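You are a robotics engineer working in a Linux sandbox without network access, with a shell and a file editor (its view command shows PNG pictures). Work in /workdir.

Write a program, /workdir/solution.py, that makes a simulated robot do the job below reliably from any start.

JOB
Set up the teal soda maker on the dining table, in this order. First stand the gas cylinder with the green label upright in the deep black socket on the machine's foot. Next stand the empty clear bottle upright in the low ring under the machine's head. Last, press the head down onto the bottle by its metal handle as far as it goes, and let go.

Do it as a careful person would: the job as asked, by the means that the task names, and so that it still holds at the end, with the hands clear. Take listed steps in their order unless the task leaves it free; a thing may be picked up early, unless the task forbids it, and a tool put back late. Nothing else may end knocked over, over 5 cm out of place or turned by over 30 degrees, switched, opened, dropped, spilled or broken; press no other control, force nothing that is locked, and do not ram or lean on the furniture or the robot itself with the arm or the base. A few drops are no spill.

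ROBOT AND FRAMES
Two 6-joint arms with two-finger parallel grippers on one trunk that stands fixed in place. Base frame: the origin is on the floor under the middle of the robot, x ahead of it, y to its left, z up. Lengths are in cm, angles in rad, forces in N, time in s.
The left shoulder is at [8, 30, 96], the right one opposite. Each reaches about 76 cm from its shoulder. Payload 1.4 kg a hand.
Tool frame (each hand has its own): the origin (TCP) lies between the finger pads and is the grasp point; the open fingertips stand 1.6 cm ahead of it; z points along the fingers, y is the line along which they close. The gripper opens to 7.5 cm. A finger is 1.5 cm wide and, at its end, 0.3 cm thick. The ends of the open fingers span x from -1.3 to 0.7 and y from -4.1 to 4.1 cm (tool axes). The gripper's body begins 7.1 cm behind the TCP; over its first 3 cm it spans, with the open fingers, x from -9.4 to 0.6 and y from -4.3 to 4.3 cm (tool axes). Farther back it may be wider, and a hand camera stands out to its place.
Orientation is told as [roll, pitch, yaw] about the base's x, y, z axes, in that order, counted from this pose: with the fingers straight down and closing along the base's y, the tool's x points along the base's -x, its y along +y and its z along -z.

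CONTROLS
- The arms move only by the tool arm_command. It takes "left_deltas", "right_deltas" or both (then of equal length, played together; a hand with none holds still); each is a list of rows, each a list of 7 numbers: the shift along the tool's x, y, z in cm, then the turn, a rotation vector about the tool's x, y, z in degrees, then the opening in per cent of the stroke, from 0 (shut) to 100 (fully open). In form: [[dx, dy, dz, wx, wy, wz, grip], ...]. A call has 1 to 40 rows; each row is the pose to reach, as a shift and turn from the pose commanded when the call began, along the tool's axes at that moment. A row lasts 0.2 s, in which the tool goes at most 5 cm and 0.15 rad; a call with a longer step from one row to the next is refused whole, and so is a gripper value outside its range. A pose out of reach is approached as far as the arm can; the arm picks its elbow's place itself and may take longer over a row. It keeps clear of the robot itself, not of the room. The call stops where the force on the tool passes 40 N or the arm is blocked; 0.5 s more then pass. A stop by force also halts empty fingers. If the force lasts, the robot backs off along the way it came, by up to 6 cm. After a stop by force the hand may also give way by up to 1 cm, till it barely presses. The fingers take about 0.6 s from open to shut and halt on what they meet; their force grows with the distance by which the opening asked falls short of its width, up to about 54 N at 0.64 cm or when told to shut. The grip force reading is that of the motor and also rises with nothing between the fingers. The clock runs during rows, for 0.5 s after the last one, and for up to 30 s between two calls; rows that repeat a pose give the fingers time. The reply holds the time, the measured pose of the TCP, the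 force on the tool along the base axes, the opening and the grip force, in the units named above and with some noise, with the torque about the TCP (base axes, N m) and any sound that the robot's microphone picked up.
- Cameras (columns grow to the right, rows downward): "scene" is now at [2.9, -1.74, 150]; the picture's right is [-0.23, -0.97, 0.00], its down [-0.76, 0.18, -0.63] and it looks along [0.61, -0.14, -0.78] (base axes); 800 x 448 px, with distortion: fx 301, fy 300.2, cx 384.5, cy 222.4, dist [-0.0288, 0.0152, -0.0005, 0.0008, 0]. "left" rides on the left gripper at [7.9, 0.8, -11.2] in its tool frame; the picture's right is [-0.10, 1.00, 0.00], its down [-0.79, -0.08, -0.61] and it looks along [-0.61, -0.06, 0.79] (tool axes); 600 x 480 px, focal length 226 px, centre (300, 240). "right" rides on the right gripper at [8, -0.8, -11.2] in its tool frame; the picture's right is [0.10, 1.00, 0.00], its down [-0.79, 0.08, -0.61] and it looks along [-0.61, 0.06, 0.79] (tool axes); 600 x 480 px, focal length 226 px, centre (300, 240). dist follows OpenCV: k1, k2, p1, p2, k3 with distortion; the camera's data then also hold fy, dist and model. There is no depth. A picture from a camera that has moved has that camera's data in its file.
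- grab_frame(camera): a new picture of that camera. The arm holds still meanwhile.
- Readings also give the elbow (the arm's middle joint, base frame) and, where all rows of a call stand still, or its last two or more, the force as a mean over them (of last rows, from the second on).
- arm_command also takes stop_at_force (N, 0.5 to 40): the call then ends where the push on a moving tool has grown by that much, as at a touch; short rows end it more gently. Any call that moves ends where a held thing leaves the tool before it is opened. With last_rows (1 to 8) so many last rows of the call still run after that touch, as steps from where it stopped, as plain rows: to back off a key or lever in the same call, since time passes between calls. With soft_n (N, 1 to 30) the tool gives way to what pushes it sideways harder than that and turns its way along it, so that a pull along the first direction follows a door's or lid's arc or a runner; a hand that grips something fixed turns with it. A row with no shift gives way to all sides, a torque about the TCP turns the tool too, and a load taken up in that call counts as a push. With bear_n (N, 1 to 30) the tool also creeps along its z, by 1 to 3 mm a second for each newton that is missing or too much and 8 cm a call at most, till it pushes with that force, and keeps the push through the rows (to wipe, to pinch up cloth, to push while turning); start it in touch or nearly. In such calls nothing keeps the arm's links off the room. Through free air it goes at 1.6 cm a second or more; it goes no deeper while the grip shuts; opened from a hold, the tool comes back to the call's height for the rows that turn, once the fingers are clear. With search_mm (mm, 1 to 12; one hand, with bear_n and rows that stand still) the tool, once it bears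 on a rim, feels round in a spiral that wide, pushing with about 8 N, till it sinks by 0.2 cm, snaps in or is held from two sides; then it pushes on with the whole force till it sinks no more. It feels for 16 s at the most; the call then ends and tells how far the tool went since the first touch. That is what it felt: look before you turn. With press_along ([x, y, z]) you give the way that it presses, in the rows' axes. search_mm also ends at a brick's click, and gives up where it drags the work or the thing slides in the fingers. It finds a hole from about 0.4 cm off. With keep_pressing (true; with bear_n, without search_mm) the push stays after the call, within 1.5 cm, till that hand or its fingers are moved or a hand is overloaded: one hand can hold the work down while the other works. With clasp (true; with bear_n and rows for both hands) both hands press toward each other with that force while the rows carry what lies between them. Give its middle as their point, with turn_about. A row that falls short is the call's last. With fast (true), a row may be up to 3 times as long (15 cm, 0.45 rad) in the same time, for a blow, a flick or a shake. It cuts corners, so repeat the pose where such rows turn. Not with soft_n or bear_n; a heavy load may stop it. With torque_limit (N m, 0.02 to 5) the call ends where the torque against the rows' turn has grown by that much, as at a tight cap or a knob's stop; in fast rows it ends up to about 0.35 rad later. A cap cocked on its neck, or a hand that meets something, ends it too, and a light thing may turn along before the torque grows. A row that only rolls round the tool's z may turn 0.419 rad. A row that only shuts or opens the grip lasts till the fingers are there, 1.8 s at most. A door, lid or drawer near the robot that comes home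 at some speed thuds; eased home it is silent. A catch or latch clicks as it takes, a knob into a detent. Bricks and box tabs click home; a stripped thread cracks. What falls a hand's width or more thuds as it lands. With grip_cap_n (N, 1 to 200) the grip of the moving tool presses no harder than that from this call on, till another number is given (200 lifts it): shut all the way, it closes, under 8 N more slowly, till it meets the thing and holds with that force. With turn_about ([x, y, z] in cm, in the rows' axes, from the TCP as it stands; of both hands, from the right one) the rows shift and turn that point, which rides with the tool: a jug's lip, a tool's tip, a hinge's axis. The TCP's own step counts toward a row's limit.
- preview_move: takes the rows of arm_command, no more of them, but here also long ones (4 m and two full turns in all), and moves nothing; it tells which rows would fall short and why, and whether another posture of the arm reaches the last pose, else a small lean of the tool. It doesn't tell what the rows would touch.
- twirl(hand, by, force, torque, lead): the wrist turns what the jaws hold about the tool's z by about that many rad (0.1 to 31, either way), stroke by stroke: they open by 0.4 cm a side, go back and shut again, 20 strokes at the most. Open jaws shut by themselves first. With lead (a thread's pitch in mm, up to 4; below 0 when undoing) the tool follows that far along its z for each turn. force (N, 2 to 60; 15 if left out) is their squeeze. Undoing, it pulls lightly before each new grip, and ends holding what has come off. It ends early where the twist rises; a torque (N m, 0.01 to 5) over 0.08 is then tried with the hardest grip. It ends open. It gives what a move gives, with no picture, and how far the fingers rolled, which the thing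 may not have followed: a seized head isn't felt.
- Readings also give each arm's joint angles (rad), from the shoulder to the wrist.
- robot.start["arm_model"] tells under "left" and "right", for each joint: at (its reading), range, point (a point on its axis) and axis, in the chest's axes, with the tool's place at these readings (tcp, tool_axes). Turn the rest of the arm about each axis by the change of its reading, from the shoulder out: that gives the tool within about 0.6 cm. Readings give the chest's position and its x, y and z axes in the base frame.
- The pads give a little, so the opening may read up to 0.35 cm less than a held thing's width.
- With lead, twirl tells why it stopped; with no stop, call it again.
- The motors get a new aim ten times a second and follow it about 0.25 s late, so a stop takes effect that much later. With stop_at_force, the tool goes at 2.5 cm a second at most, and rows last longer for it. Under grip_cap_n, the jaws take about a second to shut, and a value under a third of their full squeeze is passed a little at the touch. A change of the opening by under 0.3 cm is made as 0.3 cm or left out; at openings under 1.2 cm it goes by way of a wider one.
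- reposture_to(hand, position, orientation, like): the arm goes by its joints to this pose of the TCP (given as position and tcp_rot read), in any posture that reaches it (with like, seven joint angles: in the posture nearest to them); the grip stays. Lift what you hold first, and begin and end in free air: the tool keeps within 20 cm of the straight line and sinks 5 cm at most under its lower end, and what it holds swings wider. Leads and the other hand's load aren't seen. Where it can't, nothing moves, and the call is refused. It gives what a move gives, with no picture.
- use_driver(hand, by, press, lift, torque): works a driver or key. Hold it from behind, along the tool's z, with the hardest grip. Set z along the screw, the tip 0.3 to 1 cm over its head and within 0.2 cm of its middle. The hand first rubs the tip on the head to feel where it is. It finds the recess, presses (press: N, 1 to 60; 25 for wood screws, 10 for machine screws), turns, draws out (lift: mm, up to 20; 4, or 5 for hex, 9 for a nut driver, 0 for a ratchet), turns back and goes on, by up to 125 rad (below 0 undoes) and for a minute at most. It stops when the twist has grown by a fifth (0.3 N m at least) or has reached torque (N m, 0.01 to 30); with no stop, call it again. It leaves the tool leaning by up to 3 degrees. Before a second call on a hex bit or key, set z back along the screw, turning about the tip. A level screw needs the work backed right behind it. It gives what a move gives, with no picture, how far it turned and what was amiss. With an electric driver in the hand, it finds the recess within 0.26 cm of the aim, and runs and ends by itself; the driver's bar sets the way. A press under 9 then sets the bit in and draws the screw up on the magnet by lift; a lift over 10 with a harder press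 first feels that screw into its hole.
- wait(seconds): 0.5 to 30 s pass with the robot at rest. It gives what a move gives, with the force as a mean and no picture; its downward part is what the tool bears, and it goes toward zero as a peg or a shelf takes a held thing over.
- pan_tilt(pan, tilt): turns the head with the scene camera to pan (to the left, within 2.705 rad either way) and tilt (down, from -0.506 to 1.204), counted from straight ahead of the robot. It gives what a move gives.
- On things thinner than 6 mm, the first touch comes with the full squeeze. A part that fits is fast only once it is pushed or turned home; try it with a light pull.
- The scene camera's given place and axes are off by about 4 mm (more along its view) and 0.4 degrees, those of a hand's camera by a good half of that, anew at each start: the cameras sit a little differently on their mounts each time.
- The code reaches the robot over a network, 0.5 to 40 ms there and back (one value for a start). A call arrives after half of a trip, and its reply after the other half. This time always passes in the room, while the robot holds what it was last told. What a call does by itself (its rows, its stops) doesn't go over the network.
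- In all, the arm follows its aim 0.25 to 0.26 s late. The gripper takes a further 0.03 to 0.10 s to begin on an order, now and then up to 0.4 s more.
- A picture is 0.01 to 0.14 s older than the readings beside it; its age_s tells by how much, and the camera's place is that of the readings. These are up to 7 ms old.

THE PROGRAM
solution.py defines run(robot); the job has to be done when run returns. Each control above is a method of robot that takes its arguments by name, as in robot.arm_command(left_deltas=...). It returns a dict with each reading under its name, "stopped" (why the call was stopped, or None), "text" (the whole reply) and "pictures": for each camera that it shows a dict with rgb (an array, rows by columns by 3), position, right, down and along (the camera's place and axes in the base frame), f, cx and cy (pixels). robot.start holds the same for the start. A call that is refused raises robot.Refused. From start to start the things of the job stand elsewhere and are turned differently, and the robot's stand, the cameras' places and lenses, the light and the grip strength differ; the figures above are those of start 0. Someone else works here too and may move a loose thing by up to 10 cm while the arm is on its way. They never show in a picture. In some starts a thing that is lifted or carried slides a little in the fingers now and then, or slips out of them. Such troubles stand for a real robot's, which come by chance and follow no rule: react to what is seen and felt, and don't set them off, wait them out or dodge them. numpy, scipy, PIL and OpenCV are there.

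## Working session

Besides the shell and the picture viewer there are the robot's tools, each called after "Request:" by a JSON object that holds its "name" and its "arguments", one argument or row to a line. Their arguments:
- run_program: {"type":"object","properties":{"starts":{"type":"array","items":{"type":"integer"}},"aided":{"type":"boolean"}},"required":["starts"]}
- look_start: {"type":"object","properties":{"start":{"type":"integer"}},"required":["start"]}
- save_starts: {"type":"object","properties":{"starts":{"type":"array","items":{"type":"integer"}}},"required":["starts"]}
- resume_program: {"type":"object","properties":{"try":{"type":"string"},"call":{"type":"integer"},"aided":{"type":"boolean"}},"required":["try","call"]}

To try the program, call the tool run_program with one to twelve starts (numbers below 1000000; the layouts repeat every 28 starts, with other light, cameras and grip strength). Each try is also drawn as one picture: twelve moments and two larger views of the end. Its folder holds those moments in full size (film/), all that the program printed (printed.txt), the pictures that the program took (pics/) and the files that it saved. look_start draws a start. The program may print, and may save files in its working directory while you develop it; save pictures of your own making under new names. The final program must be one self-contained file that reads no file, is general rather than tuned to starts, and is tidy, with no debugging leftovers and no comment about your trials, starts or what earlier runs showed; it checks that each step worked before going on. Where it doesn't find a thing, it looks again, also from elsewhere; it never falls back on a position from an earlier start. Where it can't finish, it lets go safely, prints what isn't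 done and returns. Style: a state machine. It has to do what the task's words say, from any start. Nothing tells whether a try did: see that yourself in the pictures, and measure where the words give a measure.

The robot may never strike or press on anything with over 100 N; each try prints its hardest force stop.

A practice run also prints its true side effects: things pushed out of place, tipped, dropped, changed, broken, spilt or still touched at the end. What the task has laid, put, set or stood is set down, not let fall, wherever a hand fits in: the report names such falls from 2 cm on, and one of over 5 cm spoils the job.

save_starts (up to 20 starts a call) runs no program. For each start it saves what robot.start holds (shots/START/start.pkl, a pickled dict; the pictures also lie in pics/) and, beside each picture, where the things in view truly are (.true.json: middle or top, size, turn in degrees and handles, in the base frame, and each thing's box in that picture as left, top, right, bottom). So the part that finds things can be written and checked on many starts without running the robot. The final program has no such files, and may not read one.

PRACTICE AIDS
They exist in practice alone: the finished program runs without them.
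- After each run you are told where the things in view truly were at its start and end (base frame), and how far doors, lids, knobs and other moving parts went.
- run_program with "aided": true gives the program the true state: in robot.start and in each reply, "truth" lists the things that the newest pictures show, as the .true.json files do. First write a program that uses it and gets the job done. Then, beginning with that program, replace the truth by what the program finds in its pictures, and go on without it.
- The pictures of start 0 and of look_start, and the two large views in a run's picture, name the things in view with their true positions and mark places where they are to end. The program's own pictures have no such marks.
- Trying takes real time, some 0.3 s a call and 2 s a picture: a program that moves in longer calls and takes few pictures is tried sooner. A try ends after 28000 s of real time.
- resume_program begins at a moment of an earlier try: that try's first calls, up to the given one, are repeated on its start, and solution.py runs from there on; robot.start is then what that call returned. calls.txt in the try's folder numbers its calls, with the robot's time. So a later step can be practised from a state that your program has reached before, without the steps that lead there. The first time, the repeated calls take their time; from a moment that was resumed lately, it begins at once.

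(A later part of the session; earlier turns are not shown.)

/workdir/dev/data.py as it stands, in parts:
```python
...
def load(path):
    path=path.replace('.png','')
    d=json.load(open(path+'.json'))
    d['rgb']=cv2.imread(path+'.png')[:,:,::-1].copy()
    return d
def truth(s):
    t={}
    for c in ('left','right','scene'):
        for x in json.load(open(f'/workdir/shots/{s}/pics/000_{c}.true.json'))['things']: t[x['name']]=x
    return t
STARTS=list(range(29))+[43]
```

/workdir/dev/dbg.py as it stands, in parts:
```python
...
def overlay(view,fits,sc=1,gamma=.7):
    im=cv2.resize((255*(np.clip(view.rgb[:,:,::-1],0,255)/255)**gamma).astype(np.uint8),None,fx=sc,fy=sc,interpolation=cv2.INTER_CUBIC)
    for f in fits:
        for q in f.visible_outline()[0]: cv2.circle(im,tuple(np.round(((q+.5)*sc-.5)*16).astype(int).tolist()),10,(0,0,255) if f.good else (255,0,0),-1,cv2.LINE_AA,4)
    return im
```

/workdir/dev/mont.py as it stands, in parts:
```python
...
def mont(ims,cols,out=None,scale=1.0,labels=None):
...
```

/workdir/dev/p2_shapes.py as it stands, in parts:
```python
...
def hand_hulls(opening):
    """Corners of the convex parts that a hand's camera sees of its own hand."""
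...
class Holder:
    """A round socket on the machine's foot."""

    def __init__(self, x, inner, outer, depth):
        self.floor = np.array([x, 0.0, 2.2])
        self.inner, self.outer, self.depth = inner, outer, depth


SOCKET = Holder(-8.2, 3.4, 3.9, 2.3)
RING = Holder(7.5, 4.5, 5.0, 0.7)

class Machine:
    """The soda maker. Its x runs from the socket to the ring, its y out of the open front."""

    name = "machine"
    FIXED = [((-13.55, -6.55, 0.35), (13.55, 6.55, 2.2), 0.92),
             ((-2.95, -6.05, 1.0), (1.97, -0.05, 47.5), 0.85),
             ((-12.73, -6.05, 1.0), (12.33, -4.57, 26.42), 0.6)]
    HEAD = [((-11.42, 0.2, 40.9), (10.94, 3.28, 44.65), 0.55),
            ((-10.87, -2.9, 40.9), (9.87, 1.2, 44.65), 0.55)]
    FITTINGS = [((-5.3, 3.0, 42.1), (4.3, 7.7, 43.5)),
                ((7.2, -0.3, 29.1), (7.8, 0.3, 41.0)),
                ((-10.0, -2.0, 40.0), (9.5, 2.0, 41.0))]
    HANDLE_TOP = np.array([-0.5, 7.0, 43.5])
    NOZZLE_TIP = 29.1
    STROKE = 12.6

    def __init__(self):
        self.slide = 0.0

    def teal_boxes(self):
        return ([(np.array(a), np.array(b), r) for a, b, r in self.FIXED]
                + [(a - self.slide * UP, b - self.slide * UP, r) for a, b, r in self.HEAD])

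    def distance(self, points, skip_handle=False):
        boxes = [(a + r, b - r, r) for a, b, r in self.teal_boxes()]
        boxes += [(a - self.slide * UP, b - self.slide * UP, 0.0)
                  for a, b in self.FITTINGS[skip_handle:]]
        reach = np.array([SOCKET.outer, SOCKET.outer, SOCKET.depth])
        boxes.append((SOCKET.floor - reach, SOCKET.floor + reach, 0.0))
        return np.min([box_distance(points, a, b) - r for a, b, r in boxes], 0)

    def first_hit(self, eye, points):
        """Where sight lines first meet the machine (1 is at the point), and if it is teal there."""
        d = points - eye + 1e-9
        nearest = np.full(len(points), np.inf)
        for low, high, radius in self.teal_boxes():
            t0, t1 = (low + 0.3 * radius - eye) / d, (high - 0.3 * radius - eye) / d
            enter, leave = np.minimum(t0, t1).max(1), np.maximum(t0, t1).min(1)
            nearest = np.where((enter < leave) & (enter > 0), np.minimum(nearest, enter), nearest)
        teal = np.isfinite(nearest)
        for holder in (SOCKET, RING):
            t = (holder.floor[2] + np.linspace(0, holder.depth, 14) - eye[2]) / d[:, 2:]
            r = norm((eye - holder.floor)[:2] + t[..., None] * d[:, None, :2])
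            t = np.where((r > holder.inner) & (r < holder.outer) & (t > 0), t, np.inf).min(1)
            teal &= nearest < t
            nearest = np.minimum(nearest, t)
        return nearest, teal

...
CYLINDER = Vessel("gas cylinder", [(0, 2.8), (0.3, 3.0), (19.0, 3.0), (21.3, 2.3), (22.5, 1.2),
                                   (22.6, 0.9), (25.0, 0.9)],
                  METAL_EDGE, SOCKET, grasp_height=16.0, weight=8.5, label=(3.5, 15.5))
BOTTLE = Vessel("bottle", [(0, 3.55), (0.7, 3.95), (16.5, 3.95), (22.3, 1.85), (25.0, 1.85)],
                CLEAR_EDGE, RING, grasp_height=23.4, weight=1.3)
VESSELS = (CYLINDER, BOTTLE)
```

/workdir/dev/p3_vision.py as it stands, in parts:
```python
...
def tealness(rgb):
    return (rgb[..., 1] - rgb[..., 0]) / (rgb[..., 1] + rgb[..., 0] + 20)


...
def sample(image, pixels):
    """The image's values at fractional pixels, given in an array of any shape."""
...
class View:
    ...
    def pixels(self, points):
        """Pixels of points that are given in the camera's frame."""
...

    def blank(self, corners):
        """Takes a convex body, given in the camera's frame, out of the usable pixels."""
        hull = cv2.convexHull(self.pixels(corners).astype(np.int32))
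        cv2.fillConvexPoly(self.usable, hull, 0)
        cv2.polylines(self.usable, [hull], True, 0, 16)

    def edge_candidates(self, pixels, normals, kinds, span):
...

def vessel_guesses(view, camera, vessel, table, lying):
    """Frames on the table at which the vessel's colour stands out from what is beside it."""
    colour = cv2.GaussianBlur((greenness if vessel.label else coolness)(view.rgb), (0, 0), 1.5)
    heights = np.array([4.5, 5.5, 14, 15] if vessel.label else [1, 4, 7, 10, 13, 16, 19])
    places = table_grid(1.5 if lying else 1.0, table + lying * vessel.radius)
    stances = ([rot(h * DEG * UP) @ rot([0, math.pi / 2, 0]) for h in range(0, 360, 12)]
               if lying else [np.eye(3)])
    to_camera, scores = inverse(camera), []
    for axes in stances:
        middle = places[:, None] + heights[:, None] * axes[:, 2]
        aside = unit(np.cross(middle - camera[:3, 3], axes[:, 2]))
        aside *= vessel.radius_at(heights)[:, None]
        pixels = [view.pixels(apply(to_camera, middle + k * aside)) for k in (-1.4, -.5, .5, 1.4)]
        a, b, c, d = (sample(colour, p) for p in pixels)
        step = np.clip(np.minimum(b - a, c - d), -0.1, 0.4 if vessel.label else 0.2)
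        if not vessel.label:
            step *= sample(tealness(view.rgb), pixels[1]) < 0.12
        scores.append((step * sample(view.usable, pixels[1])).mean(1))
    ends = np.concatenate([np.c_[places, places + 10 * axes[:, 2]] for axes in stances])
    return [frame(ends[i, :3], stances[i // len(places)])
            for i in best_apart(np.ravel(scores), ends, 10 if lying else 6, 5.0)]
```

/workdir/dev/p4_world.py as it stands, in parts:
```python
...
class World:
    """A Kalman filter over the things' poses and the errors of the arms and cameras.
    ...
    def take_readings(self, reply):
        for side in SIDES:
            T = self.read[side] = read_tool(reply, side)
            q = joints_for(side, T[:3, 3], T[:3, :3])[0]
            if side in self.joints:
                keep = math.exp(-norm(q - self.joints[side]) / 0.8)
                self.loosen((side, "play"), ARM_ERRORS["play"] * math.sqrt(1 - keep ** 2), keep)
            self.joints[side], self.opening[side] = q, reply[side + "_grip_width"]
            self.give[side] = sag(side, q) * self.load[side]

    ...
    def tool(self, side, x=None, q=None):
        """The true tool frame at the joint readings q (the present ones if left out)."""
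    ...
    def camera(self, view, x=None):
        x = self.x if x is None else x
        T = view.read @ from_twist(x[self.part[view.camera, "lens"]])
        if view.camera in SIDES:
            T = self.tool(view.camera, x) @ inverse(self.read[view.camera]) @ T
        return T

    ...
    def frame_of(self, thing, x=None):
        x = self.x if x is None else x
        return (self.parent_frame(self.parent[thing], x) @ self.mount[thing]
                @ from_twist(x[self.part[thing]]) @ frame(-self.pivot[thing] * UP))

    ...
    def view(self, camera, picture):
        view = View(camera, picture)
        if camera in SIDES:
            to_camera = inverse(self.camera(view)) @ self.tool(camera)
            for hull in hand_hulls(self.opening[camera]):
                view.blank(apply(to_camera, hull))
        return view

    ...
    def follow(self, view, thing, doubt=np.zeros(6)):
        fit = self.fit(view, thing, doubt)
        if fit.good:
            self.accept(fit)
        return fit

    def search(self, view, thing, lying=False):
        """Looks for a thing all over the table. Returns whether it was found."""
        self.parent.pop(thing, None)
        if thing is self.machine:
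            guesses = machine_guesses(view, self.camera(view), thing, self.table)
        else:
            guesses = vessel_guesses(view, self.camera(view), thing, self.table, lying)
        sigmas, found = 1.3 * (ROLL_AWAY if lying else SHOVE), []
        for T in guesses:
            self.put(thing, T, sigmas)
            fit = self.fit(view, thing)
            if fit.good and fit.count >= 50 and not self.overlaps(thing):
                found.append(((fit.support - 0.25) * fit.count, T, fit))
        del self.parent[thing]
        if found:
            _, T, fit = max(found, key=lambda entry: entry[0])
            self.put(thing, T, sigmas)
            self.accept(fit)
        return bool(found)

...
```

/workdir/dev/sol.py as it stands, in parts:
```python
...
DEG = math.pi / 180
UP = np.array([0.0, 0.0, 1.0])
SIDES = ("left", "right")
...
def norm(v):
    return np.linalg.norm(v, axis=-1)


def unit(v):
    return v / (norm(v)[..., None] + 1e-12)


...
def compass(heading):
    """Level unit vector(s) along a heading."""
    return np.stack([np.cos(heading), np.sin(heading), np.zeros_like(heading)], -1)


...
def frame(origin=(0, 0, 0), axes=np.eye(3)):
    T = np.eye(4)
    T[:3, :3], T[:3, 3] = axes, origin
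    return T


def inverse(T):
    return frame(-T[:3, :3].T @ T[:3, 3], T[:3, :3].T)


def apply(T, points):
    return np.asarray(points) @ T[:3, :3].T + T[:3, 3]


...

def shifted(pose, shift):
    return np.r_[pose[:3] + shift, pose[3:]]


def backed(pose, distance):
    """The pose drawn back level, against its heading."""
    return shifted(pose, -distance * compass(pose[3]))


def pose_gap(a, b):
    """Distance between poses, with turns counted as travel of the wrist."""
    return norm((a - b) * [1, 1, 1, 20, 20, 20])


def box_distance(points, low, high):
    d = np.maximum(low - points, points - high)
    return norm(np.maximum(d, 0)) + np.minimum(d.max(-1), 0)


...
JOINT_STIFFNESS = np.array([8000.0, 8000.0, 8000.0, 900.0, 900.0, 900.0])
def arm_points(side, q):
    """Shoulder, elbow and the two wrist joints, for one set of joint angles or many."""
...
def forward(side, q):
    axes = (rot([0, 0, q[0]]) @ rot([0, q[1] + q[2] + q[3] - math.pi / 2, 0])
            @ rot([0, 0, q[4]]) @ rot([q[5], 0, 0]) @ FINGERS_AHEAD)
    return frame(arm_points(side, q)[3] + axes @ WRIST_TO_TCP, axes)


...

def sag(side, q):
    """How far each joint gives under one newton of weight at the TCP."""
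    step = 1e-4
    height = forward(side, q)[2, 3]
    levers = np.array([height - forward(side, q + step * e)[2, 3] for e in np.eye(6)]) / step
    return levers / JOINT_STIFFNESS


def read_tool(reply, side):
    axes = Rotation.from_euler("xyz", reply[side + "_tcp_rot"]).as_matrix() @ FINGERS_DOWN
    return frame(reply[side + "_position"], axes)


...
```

```bash
cd /workdir/dev && cat build.sh dbg.py data.py t1.py mont.py; cat ex3.py
```

```text
cd /workdir/dev && cat p[0-9]_*.py > sol.py
import numpy as np, cv2
from sol import *
def overlay(view,fits,sc=1,gamma=.7):
    im=cv2.resize((255*(np.clip(view.rgb[:,:,::-1],0,255)/255)**gamma).astype(np.uint8),None,fx=sc,fy=sc,interpolation=cv2.INTER_CUBIC)
    for f in fits:
        for q in f.visible_outline()[0]: cv2.circle(im,tuple(np.round(((q+.5)*sc-.5)*16).astype(int).tolist()),10,(0,0,255) if f.good else (255,0,0),-1,cv2.LINE_AA,4)
    return im
import json,cv2,numpy as np,glob,math
def load(path):
    path=path.replace('.png','')
    d=json.load(open(path+'.json'))
    d['rgb']=cv2.imread(path+'.png')[:,:,::-1].copy()
    return d
def truth(s):
    t={}
    for c in ('left','right','scene'):
        for x in json.load(open(f'/workdir/shots/{s}/pics/000_{c}.true.json'))['things']: t[x['name']]=x
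    return t
STARTS=list(range(29))+[43]
from dbg import *
from data import truth,STARTS
import pickle,time
np.set_printoptions(precision=2,suppress=True,linewidth=200)
for s in STARTS:
    d=pickle.load(open(f'../shots/{s}/start.pkl','rb')); t=truth(s); w=World(); w.take_readings(d); v=w.view('scene',d['pictures']['scene'])
    log=[]; of=w.fit
    def fit(*a,**k):
        f=of(*a,**k); log.append(f); f.pos=apply(w.camera(v)@f.expected@from_twist(f.twist[:6]),[0,0,0]); f.ov=w.overlaps(a[1]); return f
    w.fit=fit; out=[]; t0=time.time()
    for th,n in((w.machine,'soda maker'),(CYLINDER,'gas cylinder'),(BOTTLE,'soda bottle')):
        log.clear(); ok=w.search(v,th); c=np.array(t[n]['centre'][:2])
        good=max([(round(float(f.support),2),f.count) for f in log if norm(f.pos[:2]-c)<2],default=None); bad=max([(round(float(f.support),2),f.count) for f in log if norm(f.pos[:2]-c)>2 and not f.ov and f.count>=50],default=None)
        e=w.frame_of(th)[:2,3]-c if ok else None
        if th is w.machine: e0=e; T=w.frame_of(th); out.append('%.1f'%(wrap(math.atan2(T[1,0],T[0,0])-(t[n]['yaw']-180)*DEG)/DEG))
        elif ok: e=e-e0
        out+=[e,good,bad,'|']
    print(s,*out,'%.1f'%(time.time()-t0))
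import sys,cv2,numpy as np
def mont(ims,cols,out=None,scale=1.0,labels=None):
    h=max(i.shape[0] for i in ims); w=max(i.shape[1] for i in ims)
    L=[]
    for k,i in enumerate(ims):
        if i.ndim==2: i=cv2.cvtColor(i,cv2.COLOR_GRAY2BGR)
        a=np.zeros((h,w,3),np.uint8); a[:i.shape[0],:i.shape[1]]=i
        if scale!=1: a=cv2.resize(a,None,fx=scale,fy=scale,interpolation=cv2.INTER_AREA if scale<1 else cv2.INTER_CUBIC)
        if labels: cv2.putText(a,str(labels[k]),(3,14),0,.5,(0,255,255),1,cv2.LINE_AA)
        L.append(a)
    while len(L)%cols: L.append(L[0]*0)
    m=np.vstack([np.hstack(L[i:i+cols]) for i in range(0,len(L),cols)])
    if out: cv2.imwrite(out,m)
    return m
if __name__=='__main__':
    fs=sys.argv[3:]
    mont([cv2.imread(f) for f in fs],int(sys.argv[1]),'/tmp/m.png',float(sys.argv[2]),[f.split('/')[-1] for f in fs])

import pickle
DQ={'right':np.radians([0.2,-0.1,0.3,-0.6,-1.05,2.0]),'left':np.radians([-0.7,-0.5,0.4,-2.6,1.25,0.2])}
TO={'right':np.array([0,0,-.3]),'left':np.array([.4,-.8,-.8])}
def run(robot):
    np.set_printoptions(precision=2,suppress=True,linewidth=200)
    r=math.radians; S={'x':robot.start}; cmd={}; grip={'left':100,'right':100}; log=[]
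    def meas(s): return np.array(S['x'][s+'_position']),from_rpy(S['x'][s+'_tcp_rot'])
    def want(s,p,hd,dp):
        R=tool_axes(r(hd),r(dp)); q=ik(s,np.array(p)-R@TO[s],R); return fk(s,q-DQ[s])[:2]
    def show(s,tag):
        x=S['x']; p,R=meas(s); qc=ik(s,*cmd[s]); log.append((s,tag,cmd[s],x))
        print(tag,x['stopped'] or '',p,'err',p-cmd[s][0],'dq',None if qc is None else np.degrees(ik(s,p,R)-qc),'F',x[s+'_contact_force'],x[s+'_grip_width'],x[s+'_finger_force'])
    def go(s,p,hd,dp):
        p,R=want(s,p,hd,dp); cmd[s]=(p,R)
        S['x']=robot.reposture_to(hand=s,position=p.tolist(),orientation=to_rpy(R).tolist(),like=[float(v) for v in to_reading(s,ik(s,p,R))]); show(s,'go')
    def rel(s,d,w=(0,0,0),n=None,tag='rel',**k):
        p,R=cmd[s]; d=np.array(d,float); w=np.array(w,float); n=n or max(2,int(np.linalg.norm(d)/1.5)+1)
        rows=[[*(R.T@d*i/n).tolist(),*np.degrees(R.T@w*i/n).tolist(),grip[s]] for i in range(1,n+1)]
        S['x']=robot.arm_command(**{s+'_deltas':rows},**k); cmd[s]=(p+d,rot(w)@R); show(s,tag)
    def to(s,p,hd,dp,it=1):
        p,R=want(s,p,hd,dp); print('to',p)
        for i in range(it):
            a,B=meas(s); rel(s,p-a,rotvec(R@B.T),tag=' it')
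    def tr(cam,name):
        y=robot.grab_frame(camera=cam); print('   truth',[(t.get('centre'),t.get('tilt'),t.get('foot_top_z'),t.get('now')) for t in y['truth'] if t['name']==name])
    s='right'
    go(s,(55,-22,95),14,15); to(s,(63.2,-15.2,91),14,15); to(s,(71.9,-13,91),14,15,3); tr(s,'gas cylinder')
    grip[s]=0; rel(s,(0,0,0),n=4,tag='shut'); tr(s,'gas cylinder')
    for i in range(6): rel(s,(0,0,1),tag='up')
    tr(s,'gas cylinder'); to(s,(68,-14,93),14,15,5); tr(s,'gas cylinder'); tr('scene','gas cylinder')
    for i in range(7): rel(s,(0,0,-.8),tag='down')
    tr(s,'gas cylinder'); grip[s]=100; rel(s,(0,0,0),n=4,tag='open'); rel(s,(-10,-2.5,0)); tr(s,'gas cylinder')
    s='left'
    go(s,(30,20,100),-55,20); to(s,(25.8,2,99.6),-55,10); tr(s,'soda bottle'); to(s,(30.4,-4.6,99.6),-55,10,3); tr(s,'soda bottle')
    grip[s]=0; rel(s,(0,0,0),n=4,tag='shut'); tr(s,'soda bottle')
    rel(s,(0,0,2.5),tag='up'); tr(s,'soda bottle'); to(s,(32,10,101.5),-38,10); to(s,(55,14,103),-50,10,2); tr(s,'soda bottle'); tr('scene','soda bottle')
    to(s,(58,8,103.1),-62,10,2); to(s,(60.5,1,103.1),-62,10,3); tr(s,'soda bottle'); tr('scene','soda bottle')
    for i in range(3): rel(s,(0,0,-.7),tag='down')
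    tr(s,'soda bottle'); grip[s]=80; rel(s,(0,0,0),n=4,tag='open'); rel(s,(-6,12,0)); tr(s,'soda bottle')
    grip[s]=0; to(s,(47,16,121.5),-45,0); to(s,(52.5,8,121.5),-45,0,2); tr(s,'soda maker head')
    for i in range(11): rel(s,(0,0,-2),tag='press')
    tr(s,'soda maker head'); tr('scene','soda maker head'); rel(s,(0,0,10)); rel(s,(-6,8,0)); tr(s,'soda maker head'); print(S['x']['text'][-300:])
    pickle.dump(log,open('log.pkl','wb'))
```

View /workdir/start0/pics/000_scene.png

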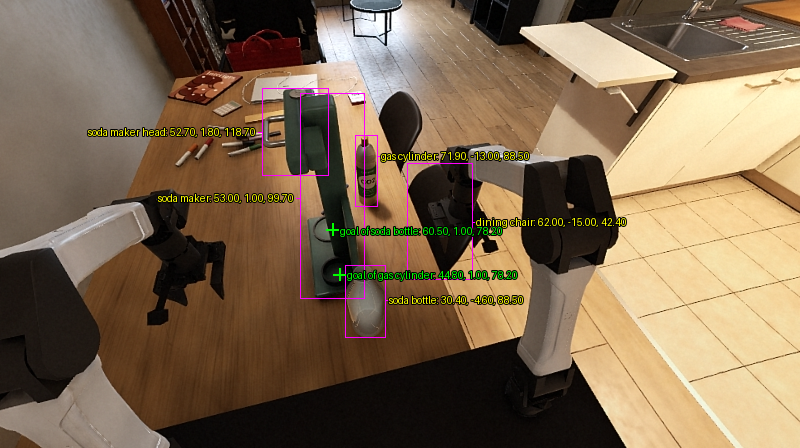

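```bash
cd /workdir && ls runs runs/006_start0 runs/006_start0/pics && python3 dev/mont.py 2 1 shots/16/pics/000_scene.png shots/1/pics/000_scene.png shots/15/pics/000_scene.png shots/13/pics/000_scene.png
```

```text
runs:
003_start0
004_start0
005_start0
005_start28
005_start56
005_start84
006_start0

runs/006_start0:
calls.txt
film
film.png
log.pkl
pics
printed.txt
solution.py

runs/006_start0/pics:
000_left.json
000_left.png
000_right.json
000_right.png
000_scene.json
000_scene.png
007_right.json
007_right.png
009_right.json
009_right.png
017_right.json
017_right.png
024_right.json
024_right.png
025_scene.json
025_scene.png
034_right.json
034_right.png
037_right.json
037_right.png
041_left.json
041_left.png
046_left.json
046_left.png
048_left.json
048_left.png
050_left.json
050_left.png
055_left.json
055_left.png
056_scene.json
056_scene.png
063_left.json
063_left.png
064_scene.json
064_scene.png
068_left.json
068_left.png
072_left.json
072_left.png
077_left.json
077_left.png
091_left.json
091_left.png
092_scene.json
092_scene.png
095_left.json
095_left.png
```

View /tmp/m.png

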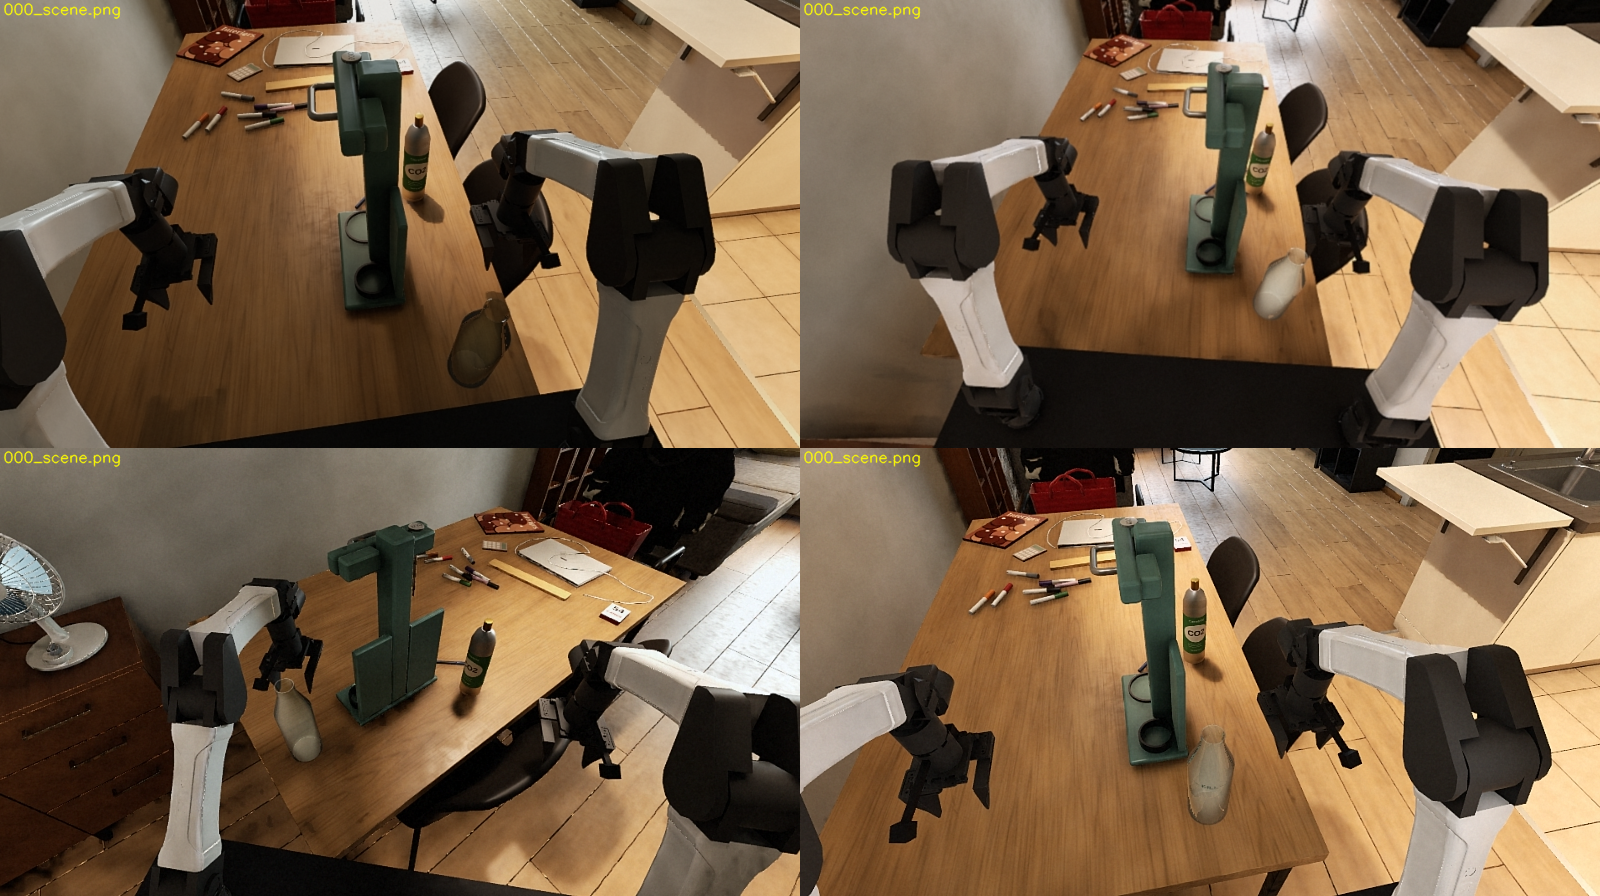

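```bash
cd /workdir/dev && python3 - <<'E'
import re
s=open('p3_vision.py').read()
s=s.replace('''    def blank(self, corners):
        """Takes a convex body, given in the camera's frame, out of the usable pixels."""
        hull = cv2.convexHull(self.pixels(corners).astype(np.int32))
        cv2.fillConvexPoly(self.usable, hull, 0)
        cv2.polylines(self.usable, [hull], True, 0, 16)
''','''    def without(self, bodies, margin):
        """The usable pixels, less convex bodies whose corners are given in the camera's frame."""
        mask = self.usable.copy()
        for corners in bodies:
            hull = cv2.convexHull(self.pixels(corners).astype(np.int32))
            cv2.fillConvexPoly(mask, hull, 0)
            cv2.polylines(mask, [hull], True, 0, 2 * margin)
        return mask
''')
s=s.replace('def vessel_guesses(view, camera, vessel, table, lying):','def vessel_guesses(view, camera, vessel, table, lying, mask):')
s=s.replace('''        if not vessel.label:
            step *= sample(tealness(view.rgb), pixels[1]) < 0.12
        scores.append((step * sample(view.usable, pixels[1])).mean(1))
''','''        scores.append((step * sample(mask, pixels[1]) * sample(mask, pixels[2])).mean(1))
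''')
open('p3_vision.py','w').write(s)
s=open('p4_world.py').read()
s=s.replace('''            for hull in hand_hulls(self.opening[camera]):
                view.blank(apply(to_camera, hull))
''','''            view.usable = view.without([apply(to_camera, hull)
                                        for hull in hand_hulls(self.opening[camera])], 8)
''')
s=s.replace('''            guesses = vessel_guesses(view, self.camera(view), thing, self.table, lying)
''','''            to_camera = inverse(self.camera(view)) @ self.frame_of(self.machine)
            mask = view.without([apply(to_camera, list(itertools.product(*zip(low, high))))
                                 for low, high, _ in self.machine.teal_boxes()], 1)
            guesses = vessel_guesses(view, self.camera(view), thing, self.table, lying, mask)
''')
open('p4_world.py','w').write(s)
E
sh build.sh; python3 t1.py
```

```text
0 0.3 [0.6  0.69] (0.46, 378) (0.33, 376) | [0.58 0.08] (0.47, 190) (0.22, 191) | [-0.19 -0.18] (0.54, 152) (0.34, 154) | 1.8
1 -0.0 [0.58 0.28] (0.52, 318) (0.16, 376) | [ 0.51 -0.3 ] (0.42, 187) (0.21, 120) | [ 0.05 -0.26] (0.38, 159) (0.28, 159) | 1.6
2 -0.7 [ 0.22 -0.08] (0.58, 377) (0.35, 375) | [ 0.26 -0.1 ] (0.47, 190) (0.23, 191) | [-0.08  0.02] (0.65, 159) (0.19, 161) | 1.7
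3 -0.7 [-0.11  0.33] (0.52, 379) (0.36, 382) | [0.4  0.07] (0.47, 190) (0.19, 190) | [ 0.1  -0.13] (0.37, 152) (0.21, 156) | 1.7
4 -0.7 [ 0.23 -0.53] (0.54, 333) (0.16, 332) | [ 0.28 -0.28] (0.5, 188) (0.23, 190) | [-0.32  0.24] (0.51, 152) None | 1.6
5 -0.0 [-0.11  0.72] (0.51, 370) (0.35, 353) | [0.52 0.04] (0.48, 190) (0.24, 190) | [ 0.23 -0.34] (0.58, 152) (0.16, 141) | 1.7
6 -0.2 [-0.37  0.1 ] (0.54, 326) (0.2, 382) | [ 0.39 -0.16] (0.46, 190) (0.21, 176) | [-0.06  0.03] (0.52, 155) (0.22, 159) | 1.8
7 -0.5 [0.98 0.36] (0.59, 376) (0.38, 375) | [ 0.31 -0.05] (0.48, 190) (0.22, 190) | [ 0.1  -0.01] (0.65, 154) None | 1.7
8 -0.1 [-0.03  0.26] (0.55, 332) (0.21, 383) | [ 0.39 -0.06] (0.48, 189) (0.23, 190) | [0.02 0.01] (0.52, 154) (0.26, 152) | 1.7
9 -0.2 [ 0.8  -0.37] (0.56, 322) (0.2, 382) | [ 0.34 -0.18] (0.49, 189) (0.21, 186) | [-0.12 -0.06] (0.5, 152) (0.27, 155) | 1.6
10 0.0 [-0.88  0.44] (0.55, 353) (0.3, 375) | [0.31 0.02] (0.5, 190) (0.23, 187) | [ 0.15 -0.01] (0.66, 155) (0.24, 148) | 1.7
11 -0.4 [-0.65  0.06] (0.51, 325) (0.22, 379) | [ 0.09 -0.15] (0.44, 189) (0.25, 168) | [0.07 0.07] (0.51, 148) (0.31, 153) | 1.6
12 -0.4 [-0.04 -0.07] (0.56, 378) (0.29, 373) | [ 0.27 -0.04] (0.49, 190) (0.18, 191) | [-0.24  0.05] (0.67, 153) (0.25, 156) | 1.8
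13 -0.0 [-0.2   0.09] (0.6, 326) (0.26, 370) | [ 0.34 -0.11] (0.5, 190) (0.19, 155) | [ 0.18 -0.12] (0.63, 159) (0.17, 154) | 1.8
14 0.0 [-0.84  0.08] (0.5, 346) (0.25, 378) | [0.3  0.05] (0.49, 190) (0.24, 191) | [0.15 0.01] (0.55, 157) (0.28, 159) | 1.8
15 -0.5 [0.64 0.17] (0.54, 292) (0.16, 374) | [ 0.3  -0.13] (0.49, 187) (0.21, 190) | [0.37 0.19] (0.56, 152) (0.3, 126) | 1.8
16 -0.2 [0.1  0.24] (0.53, 317) (0.22, 378) | [ 0.39 -0.09] (0.47, 189) (0.23, 161) | [-0.19  0.12] (0.63, 153) None | 1.6
17 0.2 [0.09 0.78] (0.58, 334) (0.26, 368) | [ 0.42 -0.04] (0.51, 189) (0.21, 188) | [-0.24 -0.17] (0.65, 153) None | 1.7
18 1.0 [-0.08  1.01] (0.56, 375) (0.36, 380) | [0.44 0.07] (0.46, 190) (0.24, 187) | [ 0.04 -0.36] (0.46, 155) (0.17, 148) | 1.7
19 0.0 [1.23 0.28] (0.49, 322) (0.2, 316) | [ 0.4  -0.05] (0.47, 189) (0.25, 162) | [-0.19 -0.04] (0.56, 157) (0.21, 154) | 1.7
20 0.5 [-0.46  0.81] (0.5, 369) (0.28, 379) | [0.33 0.01] (0.48, 191) (0.21, 191) | [-0.15 -0.09] (0.53, 150) (0.21, 154) | 1.7
21 0.1 [ 0.64 -0.2 ] (0.48, 366) (0.27, 384) | [ 0.5  -0.01] (0.46, 190) (0.23, 187) | [-0.16 -0.08] (0.56, 159) (0.14, 152) | 1.7
22 0.1 [0.76 0.25] (0.61, 377) (0.38, 382) | [ 0.39 -0.1 ] (0.51, 189) (0.18, 190) | [-0.19 -0.07] (0.75, 159) (0.29, 159) | 1.8
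23 0.3 [-0.56  1.04] (0.49, 376) (0.37, 377) | [0.58 0.18] (0.49, 190) (0.24, 190) | [ 0.17 -0.27] (0.55, 159) (0.18, 155) | 1.8
24 0.4 [-0.09  0.65] (0.59, 342) (0.21, 269) | [0.44 0.05] (0.51, 190) (0.17, 188) | [ 0.27 -0.37] (0.64, 154) None | 1.7
25 0.5 [-0.31 -0.05] (0.54, 374) (0.32, 375) | [0.82 0.25] (0.5, 190) (0.18, 155) | [ 0.17 -0.  ] (0.65, 155) (0.26, 159) | 1.7
26 -0.4 [-0.32 -0.3 ] (0.52, 332) (0.3, 334) | [ 0.4  -0.14] (0.45, 190) (0.2, 174) | [0.22 0.11] (0.42, 159) (0.21, 154) | 1.6
27 -0.4 [-0.55 -0.26] (0.52, 322) (0.2, 374) | [ 0.26 -0.17] (0.49, 189) (0.17, 191) | [-0.15  0.07] (0.46, 157) None | 1.7
28 0.3 [0.07 0.68] (0.48, 374) (0.29, 382) | [0.5  0.06] (0.47, 190) (0.18, 186) | [-0.04 -0.19] (0.56, 151) (0.21, 142) | 1.7
43 -0.7 [-0.61 -0.19] (0.53, 292) (0.16, 376) | [ 0.19 -0.02] (0.48, 186) (0.24, 183) | [0.2  0.22] (0.47, 161) (0.3, 136) | 1.8
```

```bash
cd /workdir/dev && python3 - <<'E'
s=open('p1_geometry.py').read()
a=s.index('def sag(side, q):'); b=s.index('def read_tool')
s=s[:a]+'''def sag(side, q, position, axes):
    """How far each joint gives under one newton of weight at the TCP."""
    points = arm_points(side, q)
    across = compass(q[..., 0] + math.pi / 2)
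    swing = np.cross(unit(points[..., 3, :] - points[..., 2, :]), across)
    hinges = np.stack([0 * across + UP, across, across, across, swing, axes[..., 2]], -2)
    levers = position[..., None, :] - points[..., [0, 0, 1, 2, 3, 3], :]
    return np.cross(levers, hinges)[..., 2] / JOINT_STIFFNESS


def sag_at(side, q):
    T = forward(side, q)
    return sag(side, q, T[:3, 3], T[:3, :3])


'''+s[b:]
s=s.replace('''def shifted(pose, shift):
    return np.r_[pose[:3] + shift, pose[3:]]
''','''def shifted(pose, shift):
    return np.concatenate([pose[..., :3] + shift, pose[..., 3:]], -1)
''').replace('compass(pose[3]))','compass(pose[..., 3]))')
s=s.replace('''def box_distance(points, low, high):
    d = np.maximum(low - points, points - high)
    return norm(np.maximum(d, 0)) + np.minimum(d.max(-1), 0)
''','''def line(a, b, step):
    """Poses from just after a up to b."""
    return a + np.linspace(0, 1, int(pose_gap(a, b) / step) + 2)[1:, None] * (b - a)


def plan_distance(points, low, high, radius):
    """Distance from a box with rounded corners, as seen from above (below 0: inside)."""
    dx, dy = (np.maximum(low[i] - points[..., i], points[..., i] - high[i]) + radius
              for i in (0, 1))
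    return corner_distance(dx, dy) - radius


def box_distance(points, low, high, radius):
    return corner_distance(plan_distance(points, low, high, radius),
                           np.maximum(low[2] - points[..., 2], points[..., 2] - high[2]))


def corner_distance(a, b):
    return np.where((a > 0) & (b > 0), np.sqrt(a * a + b * b), np.maximum(a, b))
''')
open('p1_geometry.py','w').write(s)
s=open('p2_shapes.py').read()
a=s.index('    def distance(self, points, skip_handle=False):'); b=s.index('    def first_hit')
s=s[:a]+'''    def boxes(self):
        """All solid parts, the handle first."""
        boxes = [(a - self.slide * UP, b - self.slide * UP, r) for a, b, r in self.FITTINGS]
        boxes += [(h.floor - [h.outer, h.outer, 0], h.floor + [h.outer, h.outer, h.depth], h.outer)
                  for h in (SOCKET, RING)]
        return boxes + self.teal_boxes()

    def distance(self, points):
        return np.min([box_distance(points, *box) for box in self.boxes()], 0)

'''+s[b:]
s=s.replace('''    FITTINGS = [((-5.3, 3.0, 42.1), (4.3, 7.7, 43.5)),
                ((7.2, -0.3, 29.1), (7.8, 0.3, 41.0)),
                ((-10.0, -2.0, 40.0), (9.5, 2.0, 41.0))]''','''    FITTINGS = [((-5.3, 3.0, 42.1), (4.3, 7.7, 43.5), 1.0),
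                ((7.2, -0.3, 29.1), (7.8, 0.3, 41.0), 0.3),
                ((-10.0, -2.0, 40.0), (9.5, 2.5, 45.5), 2.0)]''')
s=s.replace('grasp_height=23.4','grasp_height=23.2')
s=s.replace('''    """A round socket on the machine's foot."""

    def __init__(self, x, inner, outer, depth):
        self.floor = np.array([x, 0.0, 2.2])
        self.inner, self.outer, self.depth = inner, outer, depth


SOCKET = Holder(-8.2, 3.4, 3.9, 2.3)
RING = Holder(7.5, 4.5, 5.0, 0.7)''','''    """A round socket on the machine's foot. A vessel comes in `entry` above its floor."""

    def __init__(self, x, inner, outer, depth, entry):
        self.floor = np.array([x, 0.0, 2.2])
        self.inner, self.outer, self.depth, self.entry = inner, outer, depth, entry


SOCKET = Holder(-8.2, inner=3.4, outer=3.9, depth=2.3, entry=3.2)
RING = Holder(7.5, inner=4.5, outer=5.0, depth=0.7, entry=1.25)''')
open('p2_shapes.py','w').write(s)
s=open('p4_world.py').read()
s=s.replace('sag(side, q) * self.load[side]','sag_at(side, q) * self.load[side]')
open('p4_world.py','w').write(s)
E
sh build.sh; python3 - <<'E'
import sys; sys.path.insert(0,'/workdir/dev')
from sol import *
q=np.array([.3,.8,1.4,-.4,.7,.3]); h=forward('left',q)[2,3]
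print(np.array([h-forward('left',q+1e-5*e)[2,3] for e in np.eye(6)])/1e-5, sag_at('left',q)*JOINT_STIFFNESS)
E
cat > t2.py <<'E'
from dbg import *
from data import truth,STARTS
from mont import mont
import pickle,time
np.set_printoptions(precision=2,suppress=True,linewidth=200)
ims=[]
for s in STARTS:
    d=pickle.load(open(f'../shots/{s}/start.pkl','rb')); t=truth(s); w=World(); w.take_readings(d); v=w.view('scene',d['pictures']['scene'])
    for th in (w.machine,CYLINDER,BOTTLE): w.search(v,th)
    out=[]
    for side in SIDES:
        v=w.view(side,d['pictures'][side]); fs=[w.follow(v,th) for th in (w.machine,CYLINDER,BOTTLE)]
        out+=[[(f.count,round(float(f.support),2)) for f in fs],w.x[w.part[side,'zero']][3:]/DEG,w.tool(side)[:3,3]-w.read[side][:3,3]]
        if s in(0,1,13,15,16,8): ims.append(overlay(v,fs))
    print(s,*out)
mont(ims,4,'/tmp/m.png',.8)
E
python3 t2.py
```

```text
[ 0.         60.09972703 41.16143426 17.82231351 -2.66006289 -1.88155618] [ 0.         60.09972527 41.16152447 17.82235588 -2.6600494  -1.88153667]
0 [(112, 0.4), (46, 0.58), (0, 0.0)] [-2.12  1.5  -0.15] [1.09 0.47 0.13] [(30, 0.56), (0, 0.0), (18, 0.52)] [-0.66 -0.35  1.22] [ 0.54 -0.2  -0.02]
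1 [(116, 0.5), (73, 0.28), (0, 0.0)] [ 1.16 -0.99  2.54] [ 0.22  0.33 -0.14] [(42, 0.34), (0, 0.0), (69, 0.69)] [-2.09 -0.26  0.55] [ 0.61  0.67 -0.57]
2 [(81, 0.57), (0, 0.0), (0, 0.0)] [-0.44  1.61 -0.8 ] [0.37 0.28 0.17] [(31, 0.36), (0, 0.0), (87, 0.69)] [1.36 1.41 1.38] [ 0.09 -0.13 -0.58]
3 [(112, 0.43), (53, 0.36), (0, 0.0)] [ 2.08 -0.62 -4.02] [-0.37  0.06  0.03] [(44, 0.45), (0, 0.0), (41, 0.61)] [0.14 3.91 0.21] [ 0.18  0.34 -0.08]
4 [(127, 0.51), (52, 0.41), (0, 0.0)] [-2.33 -1.2  -1.66] [ 0.19 -0.09 -0.05] [(31, 0.47), (0, 0.0), (38, 0.58)] [-0.62 -1.32 -0.22] [ 0.33  0.17 -0.47]
5 [(78, 0.47), (0, 0.0), (0, 0.0)] [-0.27 -0.91  1.7 ] [-0.02  0.88  0.46] [(38, 0.5), (0, 0.0), (40, 0.62)] [ 0.78 -0.18 -1.5 ] [ 0.31  0.21 -0.82]
6 [(115, 0.53), (49, 0.54), (0, 0.0)] [ 1.21  1.42 -1.78] [-1.41  0.23 -0.19] [(48, 0.5), (0, 0.0), (75, 0.65)] [-0.7   1.13 -3.8 ] [-0.07  0.06 -0.3 ]
7 [(69, 0.66), (0, 0.0), (0, 0.0)] [1.72 0.65 0.8 ] [0.13 0.26 0.39] [(32, 0.55), (0, 0.0), (65, 0.67)] [-0.03  0.95 -0.3 ] [ 0.45  0.26 -0.82]
8 [(76, 0.62), (0, 0.0), (9, 0.0)] [0.1  1.87 1.61] [-0.24  0.53  0.29] [(42, 0.59), (0, 0.0), (20, 0.53)] [-0.58  0.71  1.23] [0.35 0.5  0.08]
9 [(110, 0.44), (51, 0.38), (0, 0.0)] [0.52 1.46 1.31] [ 0.14 -0.39  0.01] [(33, 0.65), (0, 0.0), (30, 0.62)] [-1.06  0.72 -1.27] [ 0.82 -0.48 -0.03]
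10 [(110, 0.63), (46, 0.45), (0, 0.0)] [ 4.21  0.68 -2.96] [-1.56  0.19  0.66] [(38, 0.64), (0, 0.0), (48, 0.6)] [ 0.17 -0.17 -3.85] [-0.48  0.01  0.05]
11 [(117, 0.47), (75, 0.26), (0, 0.0)] [-0.96 -0.45  0.01] [ 0.    0.29 -0.03] [(41, 0.49), (0, 0.0), (32, 0.61)] [0.3  0.59 0.86] [-0.42  0.38 -0.88]
12 [(78, 0.58), (0, 0.0), (0, 0.0)] [ 2.33 -2.79 -0.58] [-0.84 -0.17  0.66] [(32, 0.6), (0, 0.0), (32, 0.6)] [-1.42  1.15 -3.81] [ 0.08 -0.59 -0.11]
13 [(95, 0.58), (56, 0.35), (0, 0.0)] [-1.72  0.04  0.27] [0.32 0.44 0.67] [(56, 0.57), (0, 0.0), (91, 0.64)] [-4.45  0.29 -3.59] [0.52 0.09 0.16]
14 [(80, 0.4), (10, 0.0), (0, 0.0)] [0. 0. 0.] [0. 0. 0.] [(37, 0.11), (0, 0.0), (76, 0.69)] [3.02 0.76 0.21] [-1.72  0.44 -0.57]
15 [(87, 0.39), (24, 0.19), (77, 0.7)] [-1.46 -0.52 -0.11] [ 1.03 -0.03 -0.65] [(44, 0.05), (0, 0.0), (0, 0.0)] [-0. -0. -0.] [-0. -0. -0.]
16 [(127, 0.49), (78, 0.32), (0, 0.0)] [-1.95  0.17  1.11] [0.25 0.82 0.54] [(42, 0.5), (0, 0.0), (26, 0.81)] [1.02 1.15 1.72] [ 0.11  0.69 -0.69]
17 [(76, 0.58), (0, 0.0), (0, 0.0)] [1.43 0.98 1.34] [-0.73  0.67  0.36] [(40, 0.6), (0, 0.0), (38, 0.57)] [-1.19  0.23 -0.64] [ 0.39  0.32 -0.39]
18 [(73, 0.49), (0, 0.0), (0, 0.0)] [ 1.88 -2.43 -0.19] [-1.03  0.15  0.38] [(30, 0.41), (0, 0.0), (52, 0.57)] [-0.88  0.24  1.21] [ 0.04  0.95 -0.44]
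19 [(114, 0.49), (60, 0.4), (0, 0.0)] [-3.29 -0.02 -0.44] [0.83 0.3  0.15] [(48, 0.47), (0, 0.0), (82, 0.68)] [-0.24  0.77  0.04] [ 1.21  0.64 -0.74]
20 [(76, 0.58), (0, 0.0), (0, 0.0)] [ 1.5  -1.15 -0.04] [-1.29  0.47  0.52] [(34, 0.59), (0, 0.0), (51, 0.57)] [ 1.33  1.17 -0.44] [-0.21  0.93  0.12]
21 [(97, 0.58), (6, 0.0), (0, 0.0)] [-1.5   0.43  0.28] [0.43 0.37 0.11] [(42, 0.54), (0, 0.0), (54, 0.57)] [-0.41  1.14 -1.17] [ 0.61 -0.   -0.89]
22 [(67, 0.71), (0, 0.0), (0, 0.0)] [0.59 1.36 1.67] [-0.09  0.12  0.47] [(32, 0.33), (0, 0.0), (70, 0.63)] [-0.71  0.17  2.18] [ 0.7   0.65 -0.84]
23 [(97, 0.48), (4, 0.0), (0, 0.0)] [ 1.29 -0.58  0.41] [-1.07  0.9   0.52] [(37, 0.15), (0, 0.0), (81, 0.54)] [ 0.5  -0.1  -2.27] [-1.15 -0.11 -0.21]
24 [(105, 0.53), (47, 0.46), (0, 0.0)] [-1.84 -1.71 -1.69] [0.02 0.36 0.37] [(39, 0.52), (0, 0.0), (55, 0.69)] [ 2.27 -0.35 -1.38] [ 0.34  0.31 -0.39]
25 [(79, 0.62), (0, 0.0), (0, 0.0)] [-0.05 -0.88 -1.91] [-0.34 -0.18  0.61] [(29, 0.52), (0, 0.0), (59, 0.65)] [ 1.13 -1.31 -2.27] [-0.23  0.15 -0.34]
26 [(126, 0.52), (60, 0.35), (3, 0.0)] [-0.49 -2.62 -1.34] [ 0.35 -0.15  0.57] [(49, 0.58), (0, 0.0), (51, 0.62)] [-3.52  1.63 -1.21] [ 0.5  -0.3  -0.44]
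27 [(87, 0.6), (0, 0.0), (35, 0.55)] [-0.6  -1.55  1.73] [-0.15  0.47  0.52] [(38, 0.55), (0, 0.0), (37, 0.59)] [ 0.4   0.97 -3.78] [-0.27 -0.6  -0.34]
28 [(118, 0.54), (54, 0.35), (0, 0.0)] [-1.42  0.3   1.02] [-0.04  0.65  0.61] [(31, 0.63), (0, 0.0), (22, 0.48)] [-0.44  0.4   0.89] [0.39 0.15 0.06]
43 [(84, 0.25), (0, 0.0), (83, 0.68)] [-1.23 -0.45  0.29] [-0.37 -0.3  -0.34] [(44, 0.27), (0, 0.0), (0, 0.0)] [-0. -0. -0.] [-0. -0. -0.]
```

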